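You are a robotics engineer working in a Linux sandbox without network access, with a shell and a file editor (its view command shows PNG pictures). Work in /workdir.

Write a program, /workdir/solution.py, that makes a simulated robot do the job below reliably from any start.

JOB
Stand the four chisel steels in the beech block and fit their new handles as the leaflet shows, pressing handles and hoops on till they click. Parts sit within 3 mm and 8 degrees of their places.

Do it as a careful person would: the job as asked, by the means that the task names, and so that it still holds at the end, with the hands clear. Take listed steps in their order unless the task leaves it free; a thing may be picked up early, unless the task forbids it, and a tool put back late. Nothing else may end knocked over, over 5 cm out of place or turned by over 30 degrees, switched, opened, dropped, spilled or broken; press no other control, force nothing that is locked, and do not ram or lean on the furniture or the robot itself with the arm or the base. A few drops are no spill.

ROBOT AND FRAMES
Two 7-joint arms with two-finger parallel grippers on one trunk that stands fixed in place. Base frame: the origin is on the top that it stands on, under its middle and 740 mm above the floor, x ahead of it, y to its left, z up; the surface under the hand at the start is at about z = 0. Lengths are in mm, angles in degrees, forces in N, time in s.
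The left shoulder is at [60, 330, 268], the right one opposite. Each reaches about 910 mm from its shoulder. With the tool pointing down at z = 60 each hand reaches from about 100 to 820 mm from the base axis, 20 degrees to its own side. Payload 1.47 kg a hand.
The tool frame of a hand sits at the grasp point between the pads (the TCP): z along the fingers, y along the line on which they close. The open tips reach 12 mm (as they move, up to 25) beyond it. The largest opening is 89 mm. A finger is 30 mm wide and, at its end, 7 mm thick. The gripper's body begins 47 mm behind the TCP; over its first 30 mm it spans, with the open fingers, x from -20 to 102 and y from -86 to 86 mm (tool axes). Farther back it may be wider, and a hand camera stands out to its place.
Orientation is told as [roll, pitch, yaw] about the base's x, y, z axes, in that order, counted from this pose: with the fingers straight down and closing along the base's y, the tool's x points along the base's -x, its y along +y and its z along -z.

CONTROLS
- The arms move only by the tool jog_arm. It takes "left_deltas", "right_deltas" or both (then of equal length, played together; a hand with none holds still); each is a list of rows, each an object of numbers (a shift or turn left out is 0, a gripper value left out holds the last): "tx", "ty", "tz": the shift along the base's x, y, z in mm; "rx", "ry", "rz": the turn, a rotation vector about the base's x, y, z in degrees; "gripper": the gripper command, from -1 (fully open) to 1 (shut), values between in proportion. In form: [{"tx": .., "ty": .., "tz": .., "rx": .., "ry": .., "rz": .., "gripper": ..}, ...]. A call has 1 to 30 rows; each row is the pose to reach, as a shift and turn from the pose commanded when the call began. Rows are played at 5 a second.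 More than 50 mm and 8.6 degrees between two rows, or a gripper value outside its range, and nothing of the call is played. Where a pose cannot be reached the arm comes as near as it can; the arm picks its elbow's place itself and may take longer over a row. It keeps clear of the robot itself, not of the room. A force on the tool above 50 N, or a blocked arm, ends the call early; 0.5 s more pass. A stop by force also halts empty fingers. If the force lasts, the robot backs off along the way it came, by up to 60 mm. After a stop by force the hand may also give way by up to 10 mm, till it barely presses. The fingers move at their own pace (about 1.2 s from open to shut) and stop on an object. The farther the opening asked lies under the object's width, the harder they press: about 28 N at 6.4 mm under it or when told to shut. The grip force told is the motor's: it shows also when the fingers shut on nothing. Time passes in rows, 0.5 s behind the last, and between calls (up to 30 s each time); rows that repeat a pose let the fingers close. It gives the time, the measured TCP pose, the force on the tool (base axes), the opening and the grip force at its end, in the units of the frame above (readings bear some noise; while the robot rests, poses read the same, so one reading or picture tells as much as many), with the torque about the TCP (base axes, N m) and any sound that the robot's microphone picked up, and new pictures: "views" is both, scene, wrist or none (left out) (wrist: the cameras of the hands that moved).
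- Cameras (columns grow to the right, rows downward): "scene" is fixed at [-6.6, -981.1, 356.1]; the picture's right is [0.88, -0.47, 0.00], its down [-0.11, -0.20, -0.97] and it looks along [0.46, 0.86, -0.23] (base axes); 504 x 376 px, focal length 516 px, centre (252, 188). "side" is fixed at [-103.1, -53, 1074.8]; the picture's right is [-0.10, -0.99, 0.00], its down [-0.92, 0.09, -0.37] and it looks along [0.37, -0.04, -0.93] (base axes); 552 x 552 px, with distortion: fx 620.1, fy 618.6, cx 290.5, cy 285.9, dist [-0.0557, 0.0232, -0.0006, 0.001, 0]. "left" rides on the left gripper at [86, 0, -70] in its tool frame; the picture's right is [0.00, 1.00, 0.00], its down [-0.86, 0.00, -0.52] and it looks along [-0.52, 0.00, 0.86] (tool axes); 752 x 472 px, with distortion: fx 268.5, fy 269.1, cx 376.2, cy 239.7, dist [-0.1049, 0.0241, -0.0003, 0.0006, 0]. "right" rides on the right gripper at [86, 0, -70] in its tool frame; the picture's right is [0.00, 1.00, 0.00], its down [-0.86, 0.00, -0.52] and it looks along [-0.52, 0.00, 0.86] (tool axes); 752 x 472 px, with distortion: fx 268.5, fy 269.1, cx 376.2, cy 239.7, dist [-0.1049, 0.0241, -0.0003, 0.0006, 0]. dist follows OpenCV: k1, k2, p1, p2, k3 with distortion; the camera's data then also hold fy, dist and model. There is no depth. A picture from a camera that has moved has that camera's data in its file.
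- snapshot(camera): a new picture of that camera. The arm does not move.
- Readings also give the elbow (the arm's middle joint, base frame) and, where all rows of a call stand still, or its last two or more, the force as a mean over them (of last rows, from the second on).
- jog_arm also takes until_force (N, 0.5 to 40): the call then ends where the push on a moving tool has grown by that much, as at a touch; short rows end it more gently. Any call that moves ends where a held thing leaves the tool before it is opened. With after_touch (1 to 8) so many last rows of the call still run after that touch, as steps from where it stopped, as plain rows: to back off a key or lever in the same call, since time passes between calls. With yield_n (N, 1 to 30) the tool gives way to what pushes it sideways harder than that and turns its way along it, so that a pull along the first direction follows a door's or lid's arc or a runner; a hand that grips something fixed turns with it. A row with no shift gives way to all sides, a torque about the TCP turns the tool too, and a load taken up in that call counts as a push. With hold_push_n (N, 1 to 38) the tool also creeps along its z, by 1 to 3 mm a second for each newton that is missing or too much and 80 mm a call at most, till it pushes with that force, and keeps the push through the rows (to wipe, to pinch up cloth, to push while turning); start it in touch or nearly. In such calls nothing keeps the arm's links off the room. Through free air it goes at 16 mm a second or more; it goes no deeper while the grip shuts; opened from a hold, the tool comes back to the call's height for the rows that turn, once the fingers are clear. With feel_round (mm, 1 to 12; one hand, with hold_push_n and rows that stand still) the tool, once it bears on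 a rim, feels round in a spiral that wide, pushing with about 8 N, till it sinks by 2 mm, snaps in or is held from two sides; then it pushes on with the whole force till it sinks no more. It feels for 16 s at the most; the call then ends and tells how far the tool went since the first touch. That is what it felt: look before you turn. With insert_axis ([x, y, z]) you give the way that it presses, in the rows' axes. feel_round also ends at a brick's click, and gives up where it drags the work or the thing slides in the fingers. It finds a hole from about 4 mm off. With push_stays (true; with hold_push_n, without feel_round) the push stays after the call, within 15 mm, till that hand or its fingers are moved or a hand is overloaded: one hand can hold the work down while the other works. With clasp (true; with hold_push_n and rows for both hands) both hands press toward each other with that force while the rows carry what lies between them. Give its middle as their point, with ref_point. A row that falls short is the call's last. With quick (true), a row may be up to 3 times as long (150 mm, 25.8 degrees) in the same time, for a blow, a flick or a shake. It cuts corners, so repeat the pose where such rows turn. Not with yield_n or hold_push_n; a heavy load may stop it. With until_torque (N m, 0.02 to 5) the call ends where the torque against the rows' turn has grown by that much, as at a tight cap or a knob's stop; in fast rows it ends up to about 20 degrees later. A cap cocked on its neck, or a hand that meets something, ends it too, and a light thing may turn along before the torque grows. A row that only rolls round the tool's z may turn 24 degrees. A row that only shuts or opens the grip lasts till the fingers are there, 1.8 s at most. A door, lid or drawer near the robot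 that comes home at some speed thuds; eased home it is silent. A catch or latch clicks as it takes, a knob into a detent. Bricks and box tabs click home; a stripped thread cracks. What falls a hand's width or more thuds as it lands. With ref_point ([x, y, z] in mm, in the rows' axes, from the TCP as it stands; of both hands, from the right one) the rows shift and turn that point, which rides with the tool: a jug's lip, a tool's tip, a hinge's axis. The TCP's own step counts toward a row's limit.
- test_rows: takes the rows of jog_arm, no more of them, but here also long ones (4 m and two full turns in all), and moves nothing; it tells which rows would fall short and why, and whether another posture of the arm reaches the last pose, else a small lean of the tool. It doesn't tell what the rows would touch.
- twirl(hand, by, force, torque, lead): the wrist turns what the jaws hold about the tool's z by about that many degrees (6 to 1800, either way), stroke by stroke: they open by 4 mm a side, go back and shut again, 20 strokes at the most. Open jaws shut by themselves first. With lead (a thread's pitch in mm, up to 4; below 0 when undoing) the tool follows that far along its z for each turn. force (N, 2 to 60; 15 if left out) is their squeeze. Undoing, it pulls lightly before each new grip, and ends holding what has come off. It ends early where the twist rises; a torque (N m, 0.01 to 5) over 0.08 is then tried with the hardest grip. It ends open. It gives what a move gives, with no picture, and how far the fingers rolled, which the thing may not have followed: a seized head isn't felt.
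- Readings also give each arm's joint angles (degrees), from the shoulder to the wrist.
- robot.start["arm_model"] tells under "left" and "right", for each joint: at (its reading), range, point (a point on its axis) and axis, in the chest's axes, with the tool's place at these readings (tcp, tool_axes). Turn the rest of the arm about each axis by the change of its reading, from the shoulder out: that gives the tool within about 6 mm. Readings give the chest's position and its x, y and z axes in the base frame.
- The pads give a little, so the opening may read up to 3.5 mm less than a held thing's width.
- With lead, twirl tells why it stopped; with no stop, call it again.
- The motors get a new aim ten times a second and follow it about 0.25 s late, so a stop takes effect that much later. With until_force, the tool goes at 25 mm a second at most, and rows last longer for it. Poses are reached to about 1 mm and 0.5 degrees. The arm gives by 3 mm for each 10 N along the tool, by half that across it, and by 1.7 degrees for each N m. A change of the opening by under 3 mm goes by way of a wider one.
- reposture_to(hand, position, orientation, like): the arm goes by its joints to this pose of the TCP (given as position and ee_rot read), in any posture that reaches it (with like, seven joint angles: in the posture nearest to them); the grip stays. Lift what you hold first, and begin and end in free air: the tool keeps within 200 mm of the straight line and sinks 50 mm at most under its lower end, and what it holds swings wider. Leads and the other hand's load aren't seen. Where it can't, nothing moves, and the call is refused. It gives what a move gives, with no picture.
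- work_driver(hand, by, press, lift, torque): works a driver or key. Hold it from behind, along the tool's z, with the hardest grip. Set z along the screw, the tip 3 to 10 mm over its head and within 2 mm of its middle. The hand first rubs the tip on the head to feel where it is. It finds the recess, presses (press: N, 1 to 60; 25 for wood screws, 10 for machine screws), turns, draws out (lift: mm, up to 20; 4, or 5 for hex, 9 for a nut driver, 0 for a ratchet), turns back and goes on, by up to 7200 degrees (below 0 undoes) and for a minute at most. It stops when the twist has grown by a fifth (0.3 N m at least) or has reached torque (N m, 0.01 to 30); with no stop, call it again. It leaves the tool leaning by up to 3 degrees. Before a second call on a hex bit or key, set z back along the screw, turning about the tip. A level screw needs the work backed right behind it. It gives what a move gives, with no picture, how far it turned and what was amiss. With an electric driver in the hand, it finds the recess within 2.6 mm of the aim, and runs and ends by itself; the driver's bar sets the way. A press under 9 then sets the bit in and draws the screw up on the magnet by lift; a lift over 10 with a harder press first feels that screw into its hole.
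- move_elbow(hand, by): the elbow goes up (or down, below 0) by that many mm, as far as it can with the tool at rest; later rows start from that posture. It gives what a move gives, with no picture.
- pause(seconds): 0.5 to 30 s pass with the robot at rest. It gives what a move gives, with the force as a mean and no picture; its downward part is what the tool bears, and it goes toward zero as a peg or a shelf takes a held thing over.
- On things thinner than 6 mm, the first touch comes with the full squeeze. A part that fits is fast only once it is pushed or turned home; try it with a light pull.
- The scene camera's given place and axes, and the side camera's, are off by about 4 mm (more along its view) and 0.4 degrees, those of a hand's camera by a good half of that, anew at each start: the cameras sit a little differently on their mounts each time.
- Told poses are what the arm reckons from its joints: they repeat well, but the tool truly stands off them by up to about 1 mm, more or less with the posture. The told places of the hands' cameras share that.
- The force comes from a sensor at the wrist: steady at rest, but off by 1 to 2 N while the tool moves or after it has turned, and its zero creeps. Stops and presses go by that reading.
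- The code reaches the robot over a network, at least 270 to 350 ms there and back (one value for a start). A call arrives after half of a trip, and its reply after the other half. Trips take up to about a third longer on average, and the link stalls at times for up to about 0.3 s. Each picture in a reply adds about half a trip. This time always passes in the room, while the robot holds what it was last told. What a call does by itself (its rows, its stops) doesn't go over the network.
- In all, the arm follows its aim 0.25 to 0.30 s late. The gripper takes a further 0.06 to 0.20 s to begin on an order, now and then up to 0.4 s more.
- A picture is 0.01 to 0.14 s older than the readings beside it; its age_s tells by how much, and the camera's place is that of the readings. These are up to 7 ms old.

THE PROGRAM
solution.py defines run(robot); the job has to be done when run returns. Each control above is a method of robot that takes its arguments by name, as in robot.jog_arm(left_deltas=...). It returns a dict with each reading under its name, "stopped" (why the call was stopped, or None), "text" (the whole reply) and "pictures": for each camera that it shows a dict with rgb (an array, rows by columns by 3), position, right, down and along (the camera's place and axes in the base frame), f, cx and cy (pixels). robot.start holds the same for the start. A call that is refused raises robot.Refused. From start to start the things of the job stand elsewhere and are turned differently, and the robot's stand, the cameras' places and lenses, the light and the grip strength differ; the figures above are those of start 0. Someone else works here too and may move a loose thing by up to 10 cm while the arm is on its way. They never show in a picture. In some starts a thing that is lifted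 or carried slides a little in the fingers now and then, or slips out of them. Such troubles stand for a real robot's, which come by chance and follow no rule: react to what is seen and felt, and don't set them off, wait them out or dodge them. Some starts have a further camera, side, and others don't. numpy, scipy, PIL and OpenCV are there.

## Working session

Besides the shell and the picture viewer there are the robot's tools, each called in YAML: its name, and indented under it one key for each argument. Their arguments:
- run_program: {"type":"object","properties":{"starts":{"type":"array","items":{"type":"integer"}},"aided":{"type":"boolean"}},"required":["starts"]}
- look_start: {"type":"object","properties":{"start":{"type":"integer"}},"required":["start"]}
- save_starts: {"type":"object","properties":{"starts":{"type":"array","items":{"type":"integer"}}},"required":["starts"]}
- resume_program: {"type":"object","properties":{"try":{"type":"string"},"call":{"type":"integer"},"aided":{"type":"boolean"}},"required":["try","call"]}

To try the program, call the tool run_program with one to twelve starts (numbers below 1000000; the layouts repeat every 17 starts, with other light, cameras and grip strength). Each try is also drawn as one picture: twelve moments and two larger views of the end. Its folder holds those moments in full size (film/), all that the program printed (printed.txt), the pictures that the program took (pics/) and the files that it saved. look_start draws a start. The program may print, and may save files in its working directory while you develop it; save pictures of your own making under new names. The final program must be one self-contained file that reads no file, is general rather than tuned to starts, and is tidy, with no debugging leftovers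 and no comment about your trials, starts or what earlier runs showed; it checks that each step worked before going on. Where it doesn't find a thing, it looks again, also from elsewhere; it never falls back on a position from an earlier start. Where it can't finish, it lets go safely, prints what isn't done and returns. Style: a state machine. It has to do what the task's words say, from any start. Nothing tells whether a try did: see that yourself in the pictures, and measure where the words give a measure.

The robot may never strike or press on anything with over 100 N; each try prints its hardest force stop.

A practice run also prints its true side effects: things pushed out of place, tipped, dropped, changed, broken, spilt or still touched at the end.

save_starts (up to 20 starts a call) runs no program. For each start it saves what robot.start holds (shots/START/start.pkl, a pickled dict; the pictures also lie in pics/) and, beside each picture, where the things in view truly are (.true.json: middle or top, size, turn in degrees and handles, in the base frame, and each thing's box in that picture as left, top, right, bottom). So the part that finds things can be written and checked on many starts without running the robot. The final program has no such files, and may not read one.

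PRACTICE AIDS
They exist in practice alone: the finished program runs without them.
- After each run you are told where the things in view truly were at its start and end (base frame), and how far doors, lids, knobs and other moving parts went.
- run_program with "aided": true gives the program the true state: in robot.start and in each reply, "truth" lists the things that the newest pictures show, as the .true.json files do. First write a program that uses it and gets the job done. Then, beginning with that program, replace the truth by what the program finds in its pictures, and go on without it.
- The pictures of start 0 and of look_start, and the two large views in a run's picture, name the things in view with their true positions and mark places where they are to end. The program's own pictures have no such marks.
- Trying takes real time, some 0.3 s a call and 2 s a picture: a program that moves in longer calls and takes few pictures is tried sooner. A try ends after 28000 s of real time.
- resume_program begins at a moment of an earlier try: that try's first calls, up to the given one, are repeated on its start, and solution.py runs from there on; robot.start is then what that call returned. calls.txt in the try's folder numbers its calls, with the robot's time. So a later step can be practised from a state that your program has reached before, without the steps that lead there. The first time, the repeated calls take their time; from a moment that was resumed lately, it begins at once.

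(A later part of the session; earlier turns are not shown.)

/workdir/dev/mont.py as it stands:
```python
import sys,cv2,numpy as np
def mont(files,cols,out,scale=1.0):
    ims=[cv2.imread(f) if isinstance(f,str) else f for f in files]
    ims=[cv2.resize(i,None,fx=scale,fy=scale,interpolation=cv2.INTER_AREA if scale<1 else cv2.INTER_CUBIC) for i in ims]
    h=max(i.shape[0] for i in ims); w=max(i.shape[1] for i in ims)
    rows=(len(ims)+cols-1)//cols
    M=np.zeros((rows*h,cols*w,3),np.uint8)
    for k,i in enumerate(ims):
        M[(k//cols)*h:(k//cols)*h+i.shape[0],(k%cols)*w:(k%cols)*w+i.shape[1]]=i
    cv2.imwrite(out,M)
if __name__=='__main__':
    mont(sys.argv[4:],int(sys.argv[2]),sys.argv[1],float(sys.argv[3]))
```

```bash
cd /workdir && cat src/i_job.py
```

```text
# ---------------------------------------------------------------- the job

# x, y, yaw and pitch of the left hand for a look over the bench; the right one's are their mirror images.
SURVEY = [(400, 130, 0, 0), (240, 240, 0, 15), (360, 480, 75, 0), (200, 480, 120, 15),
          (240, 160, 105, 0), (480, 120, 180, 0), (480, 320, 180, 0)]
BENCH_AREA = np.array([[0, 576], [-576, 576]])
OPEN, HOVER, LIFT, OVERSHOOT, SWUNG = 89, 22, 48, 10, 12
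BESIDE_HOOP, HOOP_OPENING, LEANING, PLUMB, EXAMINATIONS = 268, 52, 4.5, 2.3, 10
RETRIES = 2
CONVINCED = 0.05  # by how much one way round must fit a part's pictures better than the other

# Shifts across and along the row, and rolls, that are tried in turn while a part misses its seat.
AIM_OFFSETS = [(0, 0, 0), (0, 0, 0), (0, 1, 0), (0, -1, 0), (0, 0, 10), (0, 0, -10), (1.5, 0, 0), (-1.5, 0, 0)]


def strayed(before, after, kind):
    """How far either end of a part is from where it was; a ring's axis counts as if it were longer."""
    ends = (kind.height / 2 + np.array([[-1], [1]]) * max(kind.height / 2, 20)) * UP
    return length(placed(before, ends) - placed(after, ends)).max()


class Job:
    """The state machine.  Each state is a method that gives the next one; a Setback leads to recover."""

    def __init__(self, robot):
        self.mover, self.bench = Mover(robot), Bench()
        self.planner = Planner(self.bench, self.mover.arms)
        self.arm, self.views = self.mover.arms[0], []
        self.part = self.size = self.move = self.held = self.lost_at = self.setback = None
        self.surveys = self.vain_surveys = self.misses = self.setbacks = self.clicks = 0
        self.in_doubt, self.patience = True, 50
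        self.opening, self.plumb = OPEN, set()
        self.examined, self.last_side, self.past = [0] * 4, [0] * 4, [0.9] * 4

    def run(self):
        state = self.choose
        while state:
            try:
                state = state()
            except Setback as setback:
                print(f"{state.__name__}: {setback}")
                self.setback, self.patience = setback, self.patience - 1
                state = self.recover if self.patience > -10 else None
        undone = [f"{kind.name} in slot {size + 1}" for size, stack in enumerate(self.bench.stacks)
                  for kind in build(size)[len(stack):]]
        undone = undone or [f"chisel {size + 1} was not seen to stand plumb" for size in {0, 1, 2, 3} - self.plumb]
        print("Not done: " + ", ".join(undone) if undone else "All four chisels are fitted.")

    def choose(self):
        """Count what sits on its seat as fitted, and pick the next part of the leaflet's current step."""
        bench = self.bench
        if bench.block is None:
            return self.survey if self.surveys < 4 else self.finish
        for size in range(4):
            part = bench.occupant(size)
            if part and self.is_seated(part, size):
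                bench.fasten(part, size)
                self.clicks = self.mover.clicks
        step = min(map(len, bench.stacks))
        if self.patience <= 0:
            return self.finish
        if step == 4:
            self.size = min((size for size in range(4) if size not in self.plumb and self.examined[size] < EXAMINATIONS),
                            key=self.examined.__getitem__, default=None)
            return self.finish if self.size is None else self.examine
        tasks = [(part, size) for size in range(4) for part in bench.loose() if len(bench.stacks[size]) == step
                 and part.kind is bench.wanted(size) and part.size in (None, size)]
        if self.in_doubt or bench.missing() and self.vain_surveys < (1 if tasks else 4):
            return self.survey
        if not tasks:
            return self.finish
        occupants = [bench.occupant(size) for size in range(4)]
        self.part, self.size = min(tasks, key=lambda task: (
            occupants[task[1]] not in (None, task[0]), task[0].failures, task[0] is not occupants[task[1]],
            task[0] is not self.part, task[0].upright == (task[0].kind is HANDLE)))
        return self.locate

    def is_seated(self, part, size):
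        """Whether a part stands on a chisel's seat and, if it is one that clicks, has just clicked."""
        if part.kind is not self.bench.wanted(size) or part.kind.clicks and not self.has_clicked():
            return False
        offset = origin(part.pose) - origin(self.bench.seat(size))
        return part.upright and abs(offset[2]) < 3 and length(offset) < 9

    def has_clicked(self):
        return self.mover.clicks > self.clicks

    # ---- finding things

    def survey(self):
        """Look over the whole bench, each time from somewhat different places."""
        bench, self.views = self.bench, []
        first, relief = bench.block is None, bench.hazards()
        dx, dy, _ = rotated(turn(z=137 * self.surveys), np.array([45.0, 0, 0])) * (self.surveys > 0)
        self.surveys += 1
        for self.arm, (x, y, yaw, pitch) in itertools.product(self.mover.arms, SURVEY):
            side = self.arm.side
            goal = (shift(x + dx, side * (y + dy), 230) @ turn(z=side * (yaw + abs(dx))) @ turn(y=pitch)
                    @ POINTING_DOWN)
            goal = clear_above(goal[None], relief)
            if np.isfinite(reach_cost(self.arm, goal, relief))[0]:
                with contextlib.suppress(OutOfReach):
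                    self.views.append(self.mover.travel(self.arm, goal[0], relief, OPEN, look=True))
        if (first or not bench.is_in_place(self.views)) and not bench.find_block(self.views):
            raise Setback("the block was not found")
        bench.review(self.views, BENCH_AREA, aloft=not first)
        bench.find_cloths(self.views)
        if first:
            bench.calibrate(self.views, [part for part in bench.parts if part.upright and part.score > SURE
                                         and not part.kind.is_steel], 4)
        self.vain_surveys += bool(bench.missing()) and not first
        self.in_doubt, self.lost_at, self.views = False, None, []
        return self.choose

    def look(self, points, face=None):
        """Take a picture of some points from another side than so far; of a face that looks some way, a close one."""
        self.arm = self.planner.nearest_arm(points.mean(0))
        for _ in range(3):
            goal = self.planner.viewpoint(points, self.arm, self.views, face)
            with contextlib.suppress(OutOfReach):
                return self.views.append(self.mover.travel(self.arm, goal, self.bench.hazards(), OPEN, look=True))
        raise OutOfReach("no viewpoint is within reach")

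    def lose(self, part, place):
        """Forget where a part is; gives the state that looks for it, nearby or else all over the bench."""
        print(f"a {part.kind.name} is not where it was")
        if part in self.bench.parts:
            self.bench.parts.remove(part)
            self.bench.vanished.append(part)
        is_first = self.lost_at is None
        self.lost_at, self.vain_surveys = place, 0
        self.patience -= 1
        return self.search_nearby if is_first else self.survey

    def search_nearby(self):
        """Look round the place where a part went missing."""
        centre, self.views = np.clip(self.lost_at[:2], *(BENCH_AREA + [[100, 0], [0, 0]]).T), []
        for offset in rotated(turn(z=[20, 110, 200, 290]), np.array([70.0, 0, 0])):
            spot = np.clip(centre + offset[:2], *(BENCH_AREA + [[130, 0], [0, 0]]).T)
            self.look(np.c_[spot + grid(*[(-30, 0, 30)] * 2), np.full(9, 25)])
        if not self.bench.is_in_place(self.views):
            raise Setback("the block or the board has moved")
        self.bench.review(self.views, centre[:, None] + (-120, 120), aloft=True)
        return self.choose

    def locate(self):
        """Look at the part, and at any neighbour that doesn't show where it should."""
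        part, bench, self.views = self.part, self.bench, []
        self.look(part.points)
        if not bench.confirm(part, self.views):
            self.look(part.points)
            if not bench.confirm(part, self.views):
                return self.lose(part, part.middle)
        for other in bench.loose():
            if other is not part and length(other.middle - part.middle) < 160 and not bench.shows(other, self.views):
                self.look(other.points)
                if not bench.confirm(other, self.views[-1:]):
                    return self.lose(other, other.middle)
        return self.inspect if part.kind.is_ring or not part.upright else self.approach

    def inspect(self):
        """Look closely at how the part lies, and which way round it is."""
        part, bench = self.part, self.bench
        for face in part.open_ends() if part.kind.is_ring else [None]:
            self.look(part.points, face)
        if not bench.confirm(part, self.views):
            return self.lose(part, part.middle)
        if part.kind.is_steel:
            bench.fit(part, self.views, bench.relief([part]), part.pose @ turn(z=(-50, -25, 25, 50)))
            return self.approach
        bench.orient(part, self.views)
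        return self.inspect if part.conviction < CONVINCED and len(self.views) < 5 else self.approach

    # ---- taking a part

    def approach(self):
        """Plan the move, bring the open fingers over the part, and look once more."""
        self.move = move = self.planner.next_move(self.part, self.size, self.arm)
        if not move:
            raise Setback(f"no way found to take a {self.part.kind.name}")
        part, before, self.arm, self.opening = move.part, move.part.pose, move.arm, move.opening
        tips = placed(move.pick, hand_points(round(move.opening))[0])[:, 2].min()
        self.mover.grip(self.arm, move.opening)
        view = self.mover.travel(self.arm, raised(move.pick, part.points[:, 2].max() + 14 - tips),
                                 self.bench.hazards(), look=True)
        if not (self.bench.confirm if part.upright else self.bench.shows)(part, [view]):
            self.rise()
            return self.lose(part, part.middle)
        if strayed(before, part.pose, part.kind) > 3:
            self.patience -= 1
            self.rise()
            return self.approach if self.patience > 0 else self.choose
        pick = shift(*(origin(part.pose) - origin(before)) * (1, 1, 0)) @ move.pick
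        self.move = move._replace(pick=pick)
        self.mover.rehearse(self.arm, np.concatenate([between(self.arm.tool, pick, 12),
                                                      between(pick, raised(pick, LIFT), 12)]))
        return self.take

    def take(self):
        """Go down round the part, shut the fingers and lift it; for a grasp close to the ground, feel for that."""
        move, arm = self.move, self.arm
        room = -self.bench.fixed.overlap(placed(move.pick, hand_points(round(move.width))[0]), 0)
        growth = max(0, fingertip(move.width) - fingertip(move.opening))
        beyond = (room + growth + 2.5) * (room < TIP_CLEARANCE - 0.1)
        self.mover.slide(arm, raised(move.pick, origin(arm.tool)[2] - origin(move.pick)[2]))
        if self.mover.press(arm, raised(move.pick, -beyond), 4) < beyond + 3:
            if beyond:
                self.mover.slide(arm, raised(arm.tool, growth + FELT_CLEARANCE))
            self.mover.grip(arm, 0)
        if not self.is_holding():
            arm.shunned.append(move.pick)
            raise Setback(f"the fingers did not get hold of the {move.part.kind.name}")
        self.bench.parts.remove(move.part)
        self.hold(inverse(move.grasp))
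        self.misses, self.setbacks, self.clicks, self.lost_at = 0, 0, self.mover.clicks, None
        self.mover.slide(arm, raised(arm.tool, LIFT), step=12)
        return self.carry

    def is_holding(self):
        return -min(4, self.move.width / 2) < self.arm.width - self.move.width < 2.5

    def hold(self, pose):
        """Note how the part sits in the tool's frame; None when the hand is empty."""
        self.held = pose
        self.arm.load = np.zeros((0, 3)) if pose is None else placed(pose, self.move.part.kind.points)

    def rise(self):
        """Draw the hand straight up, clear of everything."""
        self.mover.slide(self.arm, clear_above(self.arm.tool[None], self.bench.hazards())[0], step=15)

    # ---- placing it

    def carry(self):
        """Bring the part over its goal, a lying steel so high that it may swing down, and look at it there."""
        move, kind = self.move, self.move.part.kind
        height = kind.height if kind.is_steel and lean(move.goal) > 45 else kind.entry + HOVER
        over = raised(move.goal, height) @ move.grasp
        self.views = [self.mover.travel(self.arm, over, self.bench.relief(), look=True)]
        self.mover.rehearse(self.arm, between(over, move.goal @ move.grasp))
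        return self.align if move.fits else self.set_down

    def choose_goal(self, may_fit=True):
        """Choose anew where and how the part in the hand is to go."""
        planner = Planner(self.bench, self.mover.arms, self.move)
        self.move = planner.another_goal(self.size, may_fit and self.move.part is self.part)
        return self.carry

    def measure_held(self, view):
        """See how the part sits between the pads; gives by how much it has swung, or None if it doesn't show."""
        kind, gripped = self.move.part.kind, inverse(self.move.grasp)
        if not self.is_holding():
            raise Setback(f"the {kind.name} has left the fingers")
        axis = gripped[:3, 2]
        along = (fingertip(self.move.width) - 8) * axis[2] - origin(gripped) @ axis
        pivot = (view.tool @ shift(*origin(gripped) + np.clip(along, 0, kind.height) * axis)
                 @ turn(y=np.degrees(np.arctan2(axis[0], axis[2]))))
        pose, score = find_held(kind, view, view.tool @ gripped, pivot)
        if score < LIKELY - 0.05:
            return None
        self.hold(inverse(view.tool) @ pose)
        view.mask(placed(pose, kind.points[::3]))
        if strayed(self.held, gripped, kind) > 4:
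            self.move = self.move._replace(grasp=inverse(self.held))
        return lean(inverse(gripped) @ self.held)

    def over_seat(self, height):
        """The tool's pose with the held part in line with its seat, at some height over it."""
        across, along, roll = AIM_OFFSETS[self.misses % len(AIM_OFFSETS)]
        seat = self.bench.seat(self.size) @ shift(across, along, height) @ turn(z=roll)
        if self.part.kind.is_steel:
            return seat @ turn(z=180 * (self.move.goal[:3, 0] @ seat[:3, 0] < 0)) @ inverse(self.held)
        return aligned(self.arm.tool @ self.held, seat) @ inverse(self.held)

    def align(self):
        """Measure the part and its seat in one picture, and line them up."""
        kind = self.part.kind
        sight = self.bench.sight_slot if kind.is_steel else self.bench.sight_chisel
        for _ in range(3):
            swing = self.measure_held(self.views[-1])
            if swing is None or swing > SWUNG:
                raise Setback(f"the {kind.name} doesn't sit in the fingers as it should")
            if not sight(self.views[-1], self.size):
                raise Setback(f"slot {self.size + 1} doesn't show as it should")
            over = self.over_seat(kind.entry + HOVER)
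            if strayed(over @ self.held, self.arm.tool @ self.held, kind) < 4:
                break
            self.views = [self.mover.slide(self.arm, over, look=True)]
        return self.insert

    def insert(self):
        """Lower the part onto its seat; press a handle or a hoop until it clicks."""
        kind, arm = self.part.kind, self.arm
        self.mover.slide(arm, self.over_seat(kind.entry + 8), step=8)
        goal = self.over_seat(-OVERSHOOT)
        for force in (3, 8, 14):
            left = self.mover.press(arm, goal, force) - OVERSHOOT
            if not self.is_holding():
                raise Setback(f"the {kind.name} has left the fingers")
            if self.has_clicked() if kind.clicks else 1 - OVERSHOOT < left < 5:
                return self.release
            if left > kind.entry - 3:
                break
        print(f"the {kind.name} stopped {left:.0f} mm short of its seat")
        self.misses += 1
        if kind.clicks and left < 3:
            self.part.doubt(self.size)
            raise Setback(f"the {kind.name} won't click")
        if self.misses == len(AIM_OFFSETS):
            self.setbacks += RETRIES
            raise Setback(f"the {kind.name} won't go on")
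        self.mover.slide(arm, self.over_seat(kind.entry + HOVER), step=5)
        if not kind.is_steel:
            arm.shunned.append(arm.tool)
        return self.choose_goal

    def set_down(self):
        """Lower the part onto a free spot."""
        swing = self.measure_held(self.views[-1])
        move, arm, kind = self.move, self.arm, self.move.part.kind
        if swing and swing > SWUNG:
            if kind.is_steel and lean(move.goal) > 45:
                return self.lay_over
            raise Setback(f"the {kind.name} has swung in the fingers")
        goal = aligned(arm.tool @ self.held, move.goal) @ inverse(self.held)
        goal = raised(goal, max(-2, self.bench.fixed.overlap(placed(goal, hand_points(round(move.width))[0]), 0) + 0.5))
        if swing is not None:
            self.mover.slide(arm, raised(goal, kind.entry), step=12)
        self.mover.press(arm, goal, 3)
        return self.release

    def lay_over(self):
        """Stand a steel that has swung down on its cutting edge, and lower its tang so that it swings back."""
        arm, goal, hanging = self.arm, self.move.goal, self.arm.tool @ self.held
        pinch = placed(inverse(self.held), (fingertip(self.move.width) - 8) * UP[None]) * UP
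        standing = shift(*origin(goal) - origin(hanging)) @ hanging
        steels = between(standing, aligned(standing, goal), angle=4)
        tools = shift(*(placed(steels, pinch) - placed(hanging, pinch))[:, 0].T) @ arm.tool
        self.mover.slide(arm, raised(tools[0], 25), step=12)
        self.mover.jog(arm, np.concatenate([tools, tools[-1:]]), until_force=6, views="none")
        return self.release

    def let_go(self):
        """Lower the part where it is until it touches something."""
        self.move = self.move._replace(goal=self.arm.tool @ self.held, fits=False)
        for _ in range(6):
            if self.mover.press(self.arm, raised(self.arm.tool, -60), 3) > 3:
                break
        return self.release

    def release(self):
        """Open the fingers and draw them back; a part that hasn't clicked is then looked at."""
        move, part, bench = self.move, self.move.part, self.bench
        part.pose = aligned(self.arm.tool @ self.held, bench.seat(self.size) if move.fits else move.goal)
        self.hold(None)
        bench.parts.append(part)
        part.parkings += not move.fits
        self.patience -= not move.fits
        self.mover.grip(self.arm, move.opening)
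        if move.fits and not part.kind.clicks:
            return self.check
        self.rise()
        return self.choose

    def check(self):
        """Make sure, with the hand drawn back, that a steel or a ferrule has stayed on its seat."""
        part, bench = self.part, self.bench
        view = self.mover.slide(self.arm, clear_above(self.arm.tool[None], bench.relief())[0], look=True, step=15)
        pivot, hidden = bench.slot(self.size), bench.relief(bench.stacks[self.size] + [part]).hides
        starts = [nudged(pivot, [0, 0, 0, 0, along, 0]) @ part.pose for along in (0, -2, 2)]
        part.pose, score = best_fit(part.kind.shape, starts, [view], pivot, [1, 1, 1.5, 1, 1, 2], hidden, 4)
        return self.choose if score > LIKELY and self.is_seated(part, self.size) else self.lose(part, part.middle)

    # ---- standing the chisels plumb

    def examine(self):
        """Look down on a finished chisel, with the fingers across the row, and see whether it stands plumb."""
        bench, size, self.opening = self.bench, self.size, HOOP_OPENING
        self.examined[size] += 1
        self.arm, tool = self.planner.across_row(size, BESIDE_HOOP + 32, self.arm)
        view = self.mover.travel(self.arm, tool, bench.relief(), self.opening, look=True)
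        if not (bench.sight_slot(view, size) and bench.sight_chisel(view, size)):
            self.arm.shunned.append(tool)
            raise Setback(f"chisel {size + 1} doesn't show as it should")
        if abs(bench.tipping(size)) < PLUMB:
            self.plumb.add(size)
        return self.choose if size in self.plumb or self.examined[size] >= EXAMINATIONS else self.nudge

    def nudge(self):
        """Lean a chisel over with one finger, and ease it back just past upright with the other.

        Its foot then lies at the wall of the slot that it leans on, which is where it leans least.
        It is eased farther if it has fallen back before, and less far if it went too far.
        """
        arm, size, slot = self.arm, self.size, self.bench.slot(self.size)
        side, over, beside = np.sign(self.bench.tipping(size)), arm.tool, raised(arm.tool, -32)
        self.past[size] += 0.6 * side * self.last_side[size]
        self.last_side[size] = side
        self.plumb.clear()
        if self.mover.press(arm, beside, 4) > 3:
            raise Setback(f"the fingers did not get round hoop {size + 1}")
        gap, off_centre = arm.width / 2 - HOOP.radius, (inverse(slot) @ beside)[0, 3]
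        for way in (side * (gap + LEANING), -side * (gap + self.past[size])):
            self.mover.slide(arm, shift(*(way - off_centre) * slot[:3, 0]) @ beside, step=0.9)
        self.mover.follow(arm, np.array([beside, raised(beside, 16), over]))
        return self.examine

    # ---- when something goes wrong

    def recover(self):
        """Get the hand clear, and go on from what is then known."""
        move, arm, is_reach = self.move, self.arm, isinstance(self.setback, OutOfReach)
        if self.held is not None and self.is_holding():
            return self.try_again
        dropped, place = self.held is not None, origin(arm.tool)
        self.hold(None)
        if arm.width < self.opening - 2:
            self.mover.grip(arm, self.opening)
        self.rise()
        if dropped:
            return self.lose(move.part, place)
        if self.part:
            self.part.failures += 1
        if is_reach:
            return self.choose
        self.in_doubt |= self.lost_at is not None or not self.part
        self.lost_at = place
        return self.choose if self.in_doubt else self.search_nearby

    def try_again(self):
        """Try the part in the hand again, from other sides; then put it down and look over the bench."""
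        move, arm = self.move, self.arm
        self.setbacks += 1
        if move.fits and move.part.kind.clicks and self.has_clicked():
            return self.release
        if self.setbacks > RETRIES + 3:
            return self.let_go
        if not move.part.kind.is_steel:
            arm.shunned.append(move.goal @ move.grasp)
        self.mover.slide(arm, raised(arm.tool, move.part.kind.entry), step=5)
        if self.setbacks > RETRIES:
            self.in_doubt = True
            move.part.failures += 1
        return self.choose_goal(may_fit=self.setbacks <= RETRIES)

    def finish(self):
        """Leave the hands clear."""
        for self.arm in self.mover.arms:
            self.mover.park(self.arm, self.bench.hazards())


def run(robot):
    Job(robot).run()
```

```bash
cd /workdir && cat dev/hooks.py dev/wrapper.py dev/off.py dev/dbg.py; grep -n '!!' runs/036_start134/log.txt | cut -c1-170 | head -20
```

```text
"""development wrapper: logs to log.txt, saves overlays in dbg/"""
import sys,os,time,pickle,re,inspect,resource,traceback
sys.path.insert(0,'/workdir/dev')
import numpy as np, cv2
cv2.setNumThreads(1)
def install(M):
    np.set_printoptions(precision=1,suppress=True,linewidth=200)
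    os.makedirs('dbg',exist_ok=True); F=open('log.txt','w',buffering=1); S=dict(n=0,t=0,k=0,truth={})
    def log(*a): print(*a,file=F)
    class Abort(BaseException): pass
    S.update(Abort=Abort,said=[],rec=[])
    def pr(*a):
        log('!!',*a,*([S['last']] if re.search('short of its goal|was stopped',a[0]) else [])); S['said'].append(re.sub(r'\d+ mm short','',a[0])[:45])
        if len(S['said'])<=5 or re.match('All|Not',a[0]): print('#%d'%S['n'],a[0][:80])
        if S['said'].count(S['said'][-1])>=30 or len(S['said'])>60: raise Abort()
    M.print=pr
    reh=M.Mover.rehearse
    def rh(self,arm,poses):
        try: reh(self,arm,poses)
        except M.Setback: log('    REHEARSAL failed',arm.name,M.origin(poses[-1]),S['verdict'][S['verdict'].find('('):][:120],arm.joints); raise
    M.Mover.rehearse=rh
    init=M.Mover.__init__
    class Proxy:
        def __init__(s,r): s.r=r
        def __getattr__(s,k): return getattr(s.r,k)
        def test_rows(s,**kw):
            S['n']+=1; S['verdict']='(refused'; r=s.r.test_rows(**kw); S['verdict']=r['text']; return r
    M.Mover.__init__=lambda self,robot:init(self,Proxy(robot))
    def record(tag,kind,pose,views,**more):
        S['rec'].append(dict(tag=tag,n=S['n'],kind=kind.name,pose=pose,truth=S['truth'],views=[(v.arm.name,M.origin(v.told),v.tool,v.width,v.arm.mount) for v in views],**more))
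    call=M.Mover.call
    def c(self,control,**kw):
        S['n']+=1
        try: r=call(self,control,**kw)
        except M.Setback as e: log(' #%d refused'%S['n'],e); raise
        S['t']=r.get('t',0); h=re.findall(r'heard[^\n]*|out of reach[^\n]*',r['text'])
        name='left' if 'left_deltas' in kw or kw.get('hand')=='left' else 'right'
        S['last']=(name,r[name+'_joint angles'],r[name+'_position'],r[name+'_wrist_force'],[l for l in r['text'].split('\n') if ': [' not in l][:4])
        if r['stopped'] or h or 'until_force' in kw or sys._getframe(2).f_code.co_name=='take':
            log('   #%d'%S['n'],control,kw.get('until_force',''),'STOP %s'%re.sub(r'stopped in | \(\w+ hand\)|the force on the tool changed.*','',r['stopped'])[:50] if r['stopped'] else '',*h,np.array(r[name+'_position']),'F',np.array(r[name+'_wrist_force']),'w',r[name+'_gripper_width'])
        if r.get('truth'): S['truth']=r['truth']
        return r
    M.Mover.call=c
    def crop(v,shape,pose,hidden):
        P,px,n,w=[i[0] for i in v.outline(shape,pose[None])]
        if hidden is not None and len(P): w=w*~hidden(P,v.eye)
        if not len(px): return None
        lo=np.clip(px.min(0)-14,0,[700,420]).astype(int); hi=np.clip(px.max(0)+14,lo+20,[752,472]).astype(int); s=min(4,420/max(hi-lo))
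        im=cv2.resize(v.rgb[lo[1]:hi[1],lo[0]:hi[0],::-1],None,fx=s,fy=s,interpolation=cv2.INTER_CUBIC); im=(255*(im/255.)**.8).astype(np.uint8)
        for u in ((px[w>.2]-lo+.5)*s-.5): cv2.circle(im,(int(u[0]*16),int(u[1]*16)),12,(0,255,0),-1,cv2.LINE_AA,4)
        return im
    def save(tag,views,shape,pose,hidden,score):
        for j,v in enumerate(views[:2]):
            im=crop(v,shape,pose,hidden)
            if im is None: continue
            cv2.putText(im,'%d %s %.2f'%(S['n'],tag,score),(2,12),0,.42,(0,0,255),1,cv2.LINE_AA); S['k']+=1
            cv2.imwrite('dbg/%03d_%03d_%s.jpg'%(S['n'],S['k'],tag),im)
    def true_near(kind,mid):
        key={'ferrule':'ferrule','handle':'handle','hoop':'hoop'}.get(kind.name,'chisel')
        T=S['truth']; T=T.get('things',[]) if isinstance(T,dict) else T
        T=[t for t in T if key in t['name']]
        if not T: return ''
        t=min(T,key=lambda t:np.linalg.norm(t['centre']-mid)); d=np.array(t['centre'])-mid
        return 'TRUE%s t%d'%(np.round(d,1),t['tilt'])+(' y%d'%t['yaw'] if kind.is_steel else '') if np.linalg.norm(d)<40 else ''
    refine=M.refine
    def rf(shape,pose,views,frame,spread,hidden=None,reach=6.0):
        p,sc=refine(shape,pose,views,frame,spread,hidden,reach); who=sys._getframe(1).f_code.co_name
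        if who in('sight_slot','is_in_place') or who=='shows' and sc<.36:
            m=M.inverse(frame)@p@M.inverse(pose)@frame
            log('   ',who,'%.2f'%sc,M.origin(m),M.rotation_vector(m),*([M.origin(frame)] if who=='shows' else []))
            if who!='is_in_place': save(who.replace('sight_',''),views,shape,p,hidden,sc)
        return p,sc
    M.refine=rf
    fh=M.find_held
    def fhd(kind,view,expected,pivot):
        p,sc=fh(kind,view,expected,pivot); m=M.inverse(pivot)@p@M.inverse(expected)@pivot
        log('    held','%.2f'%sc,M.origin(m),M.rotation_vector(m),true_near(kind,M.Part(kind,p).middle),*(['my y%.0f'%(M.heading(p[:3,0])-90)] if kind.is_steel else [])); record('held',kind,p,[view],start=expected,frame=pivot); save('held',[view],kind.shape,p,None,sc)
        return p,sc
    M.find_held=fhd
    bf=M.best_fit
    def bft(shape,starts,views,frame,spread,hidden=None,reach=6.0):
        p,sc=bf(shape,starts,views,frame,spread,hidden,reach); fr=sys._getframe(1); who=fr.f_code.co_name
        if who in('sight_chisel','check'):
            m=M.inverse(frame)@p; L=fr.f_locals; kind=L['part'].kind if who=='check' else L['stack'][-1].kind
            mid=M.Part(kind,p if who=='check' else p@M.shift(z=kind.seat)).middle
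            log('   ',who,'%.2f'%sc,M.placed(M.inverse(frame),mid[None])[0],'axis',np.degrees(m[:2,2]),mid,true_near(kind,mid)); record(who,kind,p,views,frame=frame); save(who.replace('sight_',''),views,shape,p,hidden,sc)
        return p,sc
    M.best_fit=bft
    fit=M.Bench.fit
    def ft(self,part,views,relief,rivals=()):
        before=part.middle; sc=fit(self,part,views,relief,rivals)
        if sys._getframe(1).f_code.co_name=='confirm':
            log('    fit',part.kind.name,len(views),'%.2f'%sc,part.middle,'d',part.middle-before,'lean %.0f'%M.lean(part.pose),true_near(part.kind,part.middle),*(['my y%.0f'%(M.heading(part.pose[:3,0])-90)] if part.kind.is_steel and part.upright else [])); save('fit',views,part.kind.shape,part.pose,relief.hides,sc)
        return sc
    M.Bench.fit=ft
    ori=M.Bench.orient
    def orient(self,part,views):
        l,c=M.lean(part.pose),part.conviction; ax=part.pose[:3,2]; ori(self,part,views)
        log('    orient',part.kind.name,'lean %.0f'%M.lean(part.pose),'FLIPPED' if ax@part.pose[:3,0 if part.kind.is_steel else 2]<0 else '','conv %.2f -> %.2f'%(c,part.conviction),true_near(part.kind,part.middle)); record('orient',part.kind,part.pose,views)
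    M.Bench.orient=orient
    nm=M.Planner.next_move
    def nmv(self,*a):
        m=nm(self,*a)
        if m:
            tl=lambda T:'%+d'%((180-M.lean(T))*np.sign(T[2,0]+1e-6))
            log('    plan',m.part.kind.name,m.arm.name,'%.1f'%m.cost,'fit' if m.fits else 'PARK %s'%M.origin(m.goal),tl(m.pick),tl(m.goal@m.grasp),'w',m.width,m.opening,'z %.1f'%m.pick[2,3])
        return m
    M.Planner.next_move=nmv
    def wrap(name):
        f=getattr(M.Job,name)
        def g(self,*a):
            if name in('recover','survey','search_nearby','let_go','finish','try_again','nudge','lay_over'): log('#%d t%.0f'%(S['n'],S['t']),name)
            if name=='locate': log('#%d t%.0f locate'%(S['n'],S['t']),self.part.kind.name,self.part.middle,'-> slot',self.size)
            if name in('survey','search_nearby','choose'):
                try: pickle.dump(dict(block=self.bench.block,board=self.bench.board,mounts=[a.mount for a in self.mover.arms],parts=[(p.kind.name,p.pose,p.score,p.size,p.fitted,p.colour) for p in self.bench.parts]),open('dbg/state%03d.pkl'%S['n'],'wb'))
                except Exception: pass
            r=f(self,*a)
            if name in('survey','search_nearby'): log('    found',' '.join('%s(%d,%d,%d)%.2f'%(p.kind.name[:3],*p.middle[:2],M.lean(p.pose),p.score) for p in self.bench.parts if not p.fitted),'missing',[k.name for k in self.bench.missing()])
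            return r
        g.__name__=name; setattr(M.Job,name,g)
    for n in('survey','search_nearby','choose','locate','recover','finish','let_go','try_again','nudge','lay_over'):
        if hasattr(M.Job,n): wrap(n)
    def done():
        pickle.dump(S['rec'],open('dbg/rec.pkl','wb')); print(len(S['said'])-1,'troubles','calls',S['n'],'t %.0f'%S['t'],'cpu %.0f'%time.process_time(),'MB',resource.getrusage(0).ru_maxrss//1024)
    return S,log,done
import sys; sys.path.insert(0,'/workdir'); sys.path.insert(0,'/workdir/dev')
import main, hooks
def run(robot):
    S,log,done=hooks.install(main)
    try: main.run(robot)
    except S['Abort']: print('ABORTED')
    finally: done()
"""offline helpers"""
import sys; sys.path.insert(0,'/workdir'); sys.path.insert(0,'/workdir/dev')
import json,glob,os,pickle,time
import numpy as np, cv2
import main as M
from main import *
from rect import vstack,hstack
from mont import mont
np.set_printoptions(precision=2,suppress=True,linewidth=160)
CAM=np.eye(4); CAM[:3,:3]=np.array([[0,1,0],[-.8563,0,-.5164],[-.5164,0,.8563]]).T; CAM[:3,3]=[86,0,-70]
class FakeArm:
    def __init__(s,name): s.name=name; s.mount=np.eye(4); s.width=88.9; s.tool=None
def loadview(fn,arms,width=88.9):
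    p=json.load(open(fn[:-4]+'.json')); p['rgb']=cv2.imread(fn)[:,:,::-1].copy()
    arm=arms['left' if 'left' in os.path.basename(fn) else 'right']
    T=np.eye(4); u,_,v=np.linalg.svd(np.array([p['right'],p['down'],p['along']]).T); T[:3,:3]=u@v; T[:3,3]=p['position']
    arm.tool=T@inverse(CAM); arm.width=width
    v=View(p,arm); v.name=os.path.basename(fn); return v
def newarms(): return {h:FakeArm(h) for h in('left','right')}
def draw(v,items,box=None,s=4,gamma=.8,mask=False,hidden=None):
    """items: [(shape,pose)]"""
    O=[[i[0] for i in v.outline(sh,p[None])] for sh,p in items]
    if box is None:
        px=np.vstack([o[1] for o in O]); lo=np.maximum(px.min(0)-12,0).astype(int); hi=np.minimum(px.max(0)+12,[752,472]).astype(int); box=(*lo,*hi)
    x0,y0,x1,y1=box
    if x1<=x0 or y1<=y0: return np.zeros((4,4,3),np.uint8)
    im=v.rgb[y0:y1,x0:x1,::-1].copy()
    if mask: im[v.free[y0:y1,x0:x1]==0,2]=120
    im=(255*(cv2.resize(im,None,fx=s,fy=s,interpolation=cv2.INTER_CUBIC)/255.)**gamma).astype(np.uint8)
    for P,px,n,w in O:
        if hidden: w=w*~hidden(P,v.eye)
        for u in ((px[w>.2]-[x0,y0]+.5)*s-.5): cv2.circle(im,(int(u[0]*16),int(u[1]*16)),16 if s>2 else 8,(0,255,0),-1,cv2.LINE_AA,4)
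    return im
def sheet(ims,W=1500):
    rows=[];row=[];w=0
    for i in ims:
        if w+i.shape[1]>W and row: rows.append(hstack(row));row=[];w=0
        row.append(i);w+=i.shape[1]+2
    rows.append(hstack(row)); return vstack(rows)
from truth import layout
def rundir(s): return sorted(glob.glob(f'/workdir/runs/*_start{s}'))[0]
def survey(s):
    arms=newarms(); F=[f for f in sorted(glob.glob(rundir(s)+'/pics/*.png')) if ('left' in f or 'right' in f) and '/000_' not in f]
    return arms,[loadview(f,arms) for f in F]
def trueblock(s):
    t=[t for t in layout(s) if t['name'].startswith('narrow')][0]['centre']
    return np.array([335 if t[0]>450 else 285,t[1]-235.])
def show(im,name='/tmp/m.png'): cv2.imwrite(name,im)
def calibrated(s):
    arms,V=survey(s); tb=trueblock(s)
    b,bo=calibrate(V,[BLOCK,BOARD],[shift(*tb)]*2,Relief(placed(shift(*tb),np.vstack([board_fittings(),block_top()]))).hides,9)
    return arms,V,b,bo
def truepose(t,flip=False):
    """rough pose from a truth record"""
    n=t['name']; kind=FERRULE if 'ferr' in n else HOOP if 'hoop' in n else HANDLE if 'handle' in n else STEELS[['na','me','wi','br'].index(n[:2])]
    if t['tilt']<5: R=np.eye(4)
    else: R=turn(z=t['yaw']-90+180*flip)@turn(y=t['tilt'])
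    return kind,shift(*t['centre'])@R@shift(z=-kind.height/2)
def part_refine(kind,pose,V,hid,up,reaches=7):
    c=placed(pose,UP[None]*kind.height/2)[0]
    return refine(kind.shape,pose,V,shift(*c),[4,4,1,.2,.2,3] if up else [4,4,4,10,10,10],hid,reaches)
KINDS={k.name:k for k in STEELS+[FERRULE,HANDLE,HOOP]}
def known(s):
    arms,V=survey(s); B=Bench(); b,bo,parts,mounts=pickle.load(open(f'/workdir/dev/found{s}.pkl','rb'))
    for k in arms: arms[k].mount=mounts[k]
    for v in V: v.mask_gripper()
    B.settle(b,bo)
    for n,p,sc,col in parts: B.parts.append(Part(KINDS[n],p,sc)); B.parts[-1].colour=col
    return arms,V,B
def state(run,n):
    d=glob.glob(f'/workdir/runs/{run}')[0]; S=pickle.load(open(f'{d}/dbg/state{n:03d}.pkl','rb')); B=Bench(); B.settle(S['block'],S['board'])
    for nm,p,sc,size,fit,col in S['parts']:
        q=Part(KINDS[nm],p,sc); q.size,q.fitted,q.colour=size,fit,col; B.parts.append(q)
    st=pickle.load(open('/workdir/shots/0/start.pkl','rb')); arms=[Arm(n,st) for n in('left','right')]
    for a,m in zip(arms,S['mounts']): a.mount=m
    return B,arms
class FakeRobot:
    def __init__(s,n): s.start=pickle.load(open(f'/workdir/shots/{n}/start.pkl','rb'))
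def setup(run,n):
    """bench with stacks, mover, planner"""
    B,_=state(run,n); mv=Mover(FakeRobot(0))
    for p in sorted(B.parts,key=lambda p:p.kind.seat):
        if p.fitted: B.stacks[p.size].append(p)
    return B,mv,Planner(B,mv.arms)
"""dbg.py RUN pattern [max]  -> /tmp/m.png"""
from off import *
import re
run=glob.glob(f'/workdir/runs/{sys.argv[1]}')[0]; F=[f for f in sorted(glob.glob(run+'/dbg/*.jpg')) if re.search(sys.argv[2],os.path.basename(f))][:int(sys.argv[3]) if len(sys.argv)>3 else 24]
h=int(sys.argv[4]) if len(sys.argv)>4 else 260
ims=[cv2.imread(f) for f in F]; ims=[cv2.resize(i,None,fx=min(1,h/i.shape[0]),fy=min(1,h/i.shape[0]),interpolation=cv2.INTER_AREA) for i in ims]
show(sheet(ims,1400))
38:!! align: the 30 mm steel doesn't sit in the fingers as it should
74:!! take: the fingers did not get hold of the ferrule
99:!! approach: the left arm can't get there
107:!! approach: the left arm can't get there
115:!! approach: the left arm can't get there
123:!! approach: the left arm can't get there
131:!! approach: the left arm can't get there
139:!! approach: the left arm can't get there
147:!! approach: the left arm can't get there
155:!! approach: the left arm can't get there
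163:!! approach: the left arm can't get there
171:!! approach: the left arm can't get there
179:!! approach: the left arm can't get there
187:!! approach: the left arm can't get there
195:!! approach: the left arm can't get there
203:!! approach: the left arm can't get there
211:!! approach: the left arm can't get there
219:!! approach: the left arm can't get there
227:!! approach: the left arm can't get there
235:!! approach: the left arm can't get there
```

```bash
cd /workdir && sed -n 60,135p runs/036_start134/log.txt | cut -c1-260; ls runs/036_start134 runs/036_start134/dbg | head -40
```

```text
    plan ferrule left 4.7 fit -30 -30 w 23 39 z 32.4
    fit ferrule 1 0.62 [167.7 224.3   8. ] d [ 0.1 -0.2  0. ] lean 0 TRUE[-1.7  0.7  0. ] t0
   #147 jog_arm 4  [167.6 224.5  32.3] F [-0.1 -0.1 -0.1] w 39.4
    held 0.60 [-0.4 -0.4 -0.3] [ 0.1 -0.2 -0. ] TRUE[-2.1  0.3  0.1] t2
    sight_chisel 0.59 [ 0.5 -1.1 29.9] axis [0.6 0.2] [338.2 -11.7  99.7] TRUE[-2.2  0.7  0.3] t1 y-91
   #154 jog_arm 3 STOP row 19:  [338.6 -11.6 172.9] F [-0.2  0.   0.3] w 22.2
    check 0.57 [ 1.8 -1.8 78.4] axis [ 1.6 -0.1] [339.5 -12.4 148.1] TRUE[-2.5  0.4 -0.1] t1
#156 t356 locate ferrule [202.7 285.6   7.8] -> slot 2
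    fit ferrule 1 0.64 [203.4 285.3   8. ] d [ 0.7 -0.3  0.2] lean 0 TRUE[-2.4 -0.3  0. ] t0
    fit ferrule 2 0.68 [202.8 284.7   8. ] d [-0.6 -0.6 -0. ] lean 0 TRUE[-1.8  0.3  0. ] t0
    orient ferrule lean 0  conv 0.00 -> 0.42 TRUE[-1.8  0.3  0. ] t0
    plan ferrule left 5.0 fit -30 -30 w 23 39 z 33.5
    fit ferrule 1 0.61 [203.9 285.1   8. ] d [1.1 0.4 0. ] lean 0 TRUE[-2.9 -0.1  0. ] t0
   #166 jog_arm 4  [204.8 285.   33.7] F [ 0.  -0.1  0.2] w 39.4
!! take: the fingers did not get hold of the ferrule
#167 t377 recover
#169 t381 search_nearby
    is_in_place 0.79 [-1.1 -1.   0. ] [0.  0.  0.1]
    is_in_place 0.75 [ 0.8 -1.   0. ] [-0.  -0.   0.2]
    shows 0.09 [0.9 0.2 0.4] [0.  0.2 0. ] [203.9 285.1   8. ]
    fit ferrule 4 0.10 [205.  286.5   7.4] d [ 1.1  1.3 -0.6] lean 4 
    found han(573,-501,87)0.74 han(220,-232,0)0.74 han(232,-433,0)0.73 han(501,44,0)0.70 fer(176,50,0)0.70 hoo(328,-453,0)0.81 hoo(140,-102,0)0.75 hoo(236,8,0)0.75 hoo(509,-55,0)0.71 fer(124,280,0)0.68 missing []
#178 t398 locate ferrule [176.7  50.4   7.9] -> slot 2
    fit ferrule 1 0.69 [176.9  49.3   8. ] d [ 0.1 -1.   0.1] lean 0 TRUE[-1.9  0.7 -0. ] t0
    fit ferrule 2 0.73 [176.7  49.6   8. ] d [-0.2  0.3 -0. ] lean 0 TRUE[-1.7  0.4  0. ] t0
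    orient ferrule lean 0  conv 0.00 -> 0.31 TRUE[-1.7  0.4  0. ] t0
    plan ferrule left 1.7 fit +0 -1 w 23 39 z 27.7
    fit ferrule 1 0.59 [176.5  49.6   8. ] d [-0.2 -0.   0. ] lean 0 TRUE[-1.5  0.4 -0. ] t0
   #188 jog_arm 4  [176.   49.9  27.9] F [ 0.  -0.1  0. ] w 39.4
    held 0.53 [-0.   0.3 -0. ] [ 0.1 -1.9 -0. ] TRUE[-1.1  0.  -0.5] t1
    sight_chisel 0.57 [ 0.8 -0.1 30. ] axis [ 0.3 -0.1] [338.3 -88.8  99.8] TRUE[-2.3 -0.2  0.2] t1 y-91
   #195 jog_arm 3 STOP row 18:  [338.  -89.1 168.5] F [0.  0.2 0.4] w 23.0
    check 0.58 [ 2.1 -0.2 78.6] axis [1.5 0. ] [339.6 -88.8 148.4] TRUE[-2.6 -0.2 -0.4] t1
#197 t435 locate ferrule [124.1 280.2   8. ] -> slot 3
    fit ferrule 1 0.67 [124.7 279.7   8. ] d [ 0.6 -0.5  0. ] lean 0 TRUE[-1.7  0.3  0. ] t0
    fit ferrule 2 0.69 [124.4 279.4   8. ] d [-0.4 -0.3 -0. ] lean 0 TRUE[-1.4  0.6  0. ] t0
    orient ferrule lean 0  conv 0.00 -> 0.16 TRUE[-1.4  0.6  0. ] t0
    plan ferrule left 16.4 fit -30 -30 w 23 39 z 33.0
    REHEARSAL failed left [131.9 275.   58.7] (row 4: the arm would meet the robot's body; short by 5.0 mm and 3.0 degrees; no clear posture reaches the last pose fro [ 35.7 -24.5  19.8 172.    5.6  56.4 -12.1]
!! approach: the left arm can't get there
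#203 t448 recover
#204 t449 locate ferrule [124.4 279.4   8. ] -> slot 3
    fit ferrule 1 0.68 [124.9 279.4   8. ] d [0.6 0.  0. ] lean 0 TRUE[-1.9  0.6  0. ] t0
    fit ferrule 2 0.70 [124.4 279.2   8. ] d [-0.6 -0.2  0. ] lean 0 TRUE[-1.4  0.8 -0. ] t0
    orient ferrule lean 0  conv 0.16 -> 0.22 TRUE[-1.4  0.8 -0. ] t0
    plan ferrule left 20.7 fit +60 +60 w 23 39 z 28.4
    REHEARSAL failed left [137.6 271.5  55.2] (row 19: the arm would meet the robot's body; short by 14.0 mm and 6.0 degrees; no clear posture reaches the last pose f [ 35.3 -24.2  20.  171.8   5.5  56.3 -12.5]
!! approach: the left arm can't get there
#210 t458 recover
#211 t460 locate ferrule [124.4 279.2   8. ] -> slot 3
    fit ferrule 1 0.71 [124.6 279.6   8. ] d [ 0.3  0.5 -0. ] lean 0 TRUE[-1.6  0.4 -0. ] t0
    fit ferrule 2 0.72 [124.3 279.4   8. ] d [-0.3 -0.2  0. ] lean 0 TRUE[-1.3  0.6 -0. ] t0
    orient ferrule lean 0  conv 0.22 -> 0.23 TRUE[-1.3  0.6 -0. ] t0
    plan ferrule left 26.0 fit -30 -30 w 23 39 z 33.0
    REHEARSAL failed left [130.4 273.3  58.7] (row 3: the arm would meet the robot's body; short by 13.0 mm and 4.0 degrees; no clear posture reaches the last pose fr [ 35.  -24.4  20.3 172.    5.7  56.3 -12.3]
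!! approach: the left arm can't get there
#217 t468 recover
#218 t470 locate ferrule [124.3 279.4   8. ] -> slot 3
    fit ferrule 1 0.71 [124.4 279.2   8. ] d [ 0.1 -0.2 -0. ] lean 0 TRUE[-1.4  0.8  0. ] t0
    fit ferrule 2 0.71 [124.7 279.7   8. ] d [ 0.3  0.5 -0. ] lean 0 TRUE[-1.7  0.3  0. ] t0
    orient ferrule lean 0  conv 0.23 -> 0.24 TRUE[-1.7  0.3  0. ] t0
    plan ferrule left 28.9 fit +60 +60 w 23 39 z 29.0
    REHEARSAL failed left [132.9 265.5  55.2] (row 14: the arm would meet the robot's body; short by 3.0 mm and 8.0 degrees; no clear posture reaches the last pose fr [ 22.3 -23.   12.8 171.5   7.6  56.2  -2.6]
!! approach: the left arm can't get there
#224 t478 recover
#225 t480 locate ferrule [124.7 279.7   8. ] -> slot 3
    fit ferrule 1 0.70 [124.7 279.4   8. ] d [ 0.  -0.3  0. ] lean 0 TRUE[-1.7  0.6  0. ] t0
    fit ferrule 2 0.71 [124.6 279.2   8. ] d [-0.1 -0.2 -0. ] lean 0 TRUE[-1.6  0.8  0. ] t0
    orient ferrule lean 0  conv 0.24 -> 0.25 TRUE[-1.6  0.8  0. ] t0
    plan ferrule left 34.1 fit +60 +60 w 23 39 z 29.0
    REHEARSAL failed left [140.5 275.   55.2] (row 18: the arm would meet the robot's body; short by 22.0 mm and 6.0 degrees; no clear posture reaches the last pose f [ 34.6 -24.6  20.9 172.2   6.2  55.9 -12.6]
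!! approach: the left arm can't get there
#231 t489 recover
#232 t490 locate ferrule [124.6 279.2   8. ] -> slot 3
    fit ferrule 1 0.67 [124.7 279.2   8. ] d [ 0.1 -0.   0. ] lean 0 TRUE[-1.7  0.8  0. ] t0
    fit ferrule 2 0.70 [124.9 279.7   8. ] d [ 0.2  0.5 -0. ] lean 0 TRUE[-1.9  0.3  0. ] t0
runs/036_start134:
calls.txt
dbg
film
film.png
log.txt
pics
printed.txt
solution.py

runs/036_start134/dbg:
040_001_fit.jpg
043_002_fit.jpg
052_003_held.jpg
052_004_slot.jpg
056_005_check.jpg
058_006_fit.jpg
061_007_fit.jpg
069_008_held.jpg
069_009_slot.jpg
070_010_held.jpg
070_011_slot.jpg
074_012_check.jpg
076_013_fit.jpg
079_014_fit.jpg
087_015_held.jpg
087_016_slot.jpg
091_017_check.jpg
093_018_fit.jpg
095_019_fit.jpg
095_020_fit.jpg
107_021_held.jpg
111_022_held.jpg
111_023_slot.jpg
115_024_check.jpg
117_025_fit.jpg
121_026_fit.jpg
121_027_fit.jpg
124_028_fit.jpg
133_029_held.jpg
```

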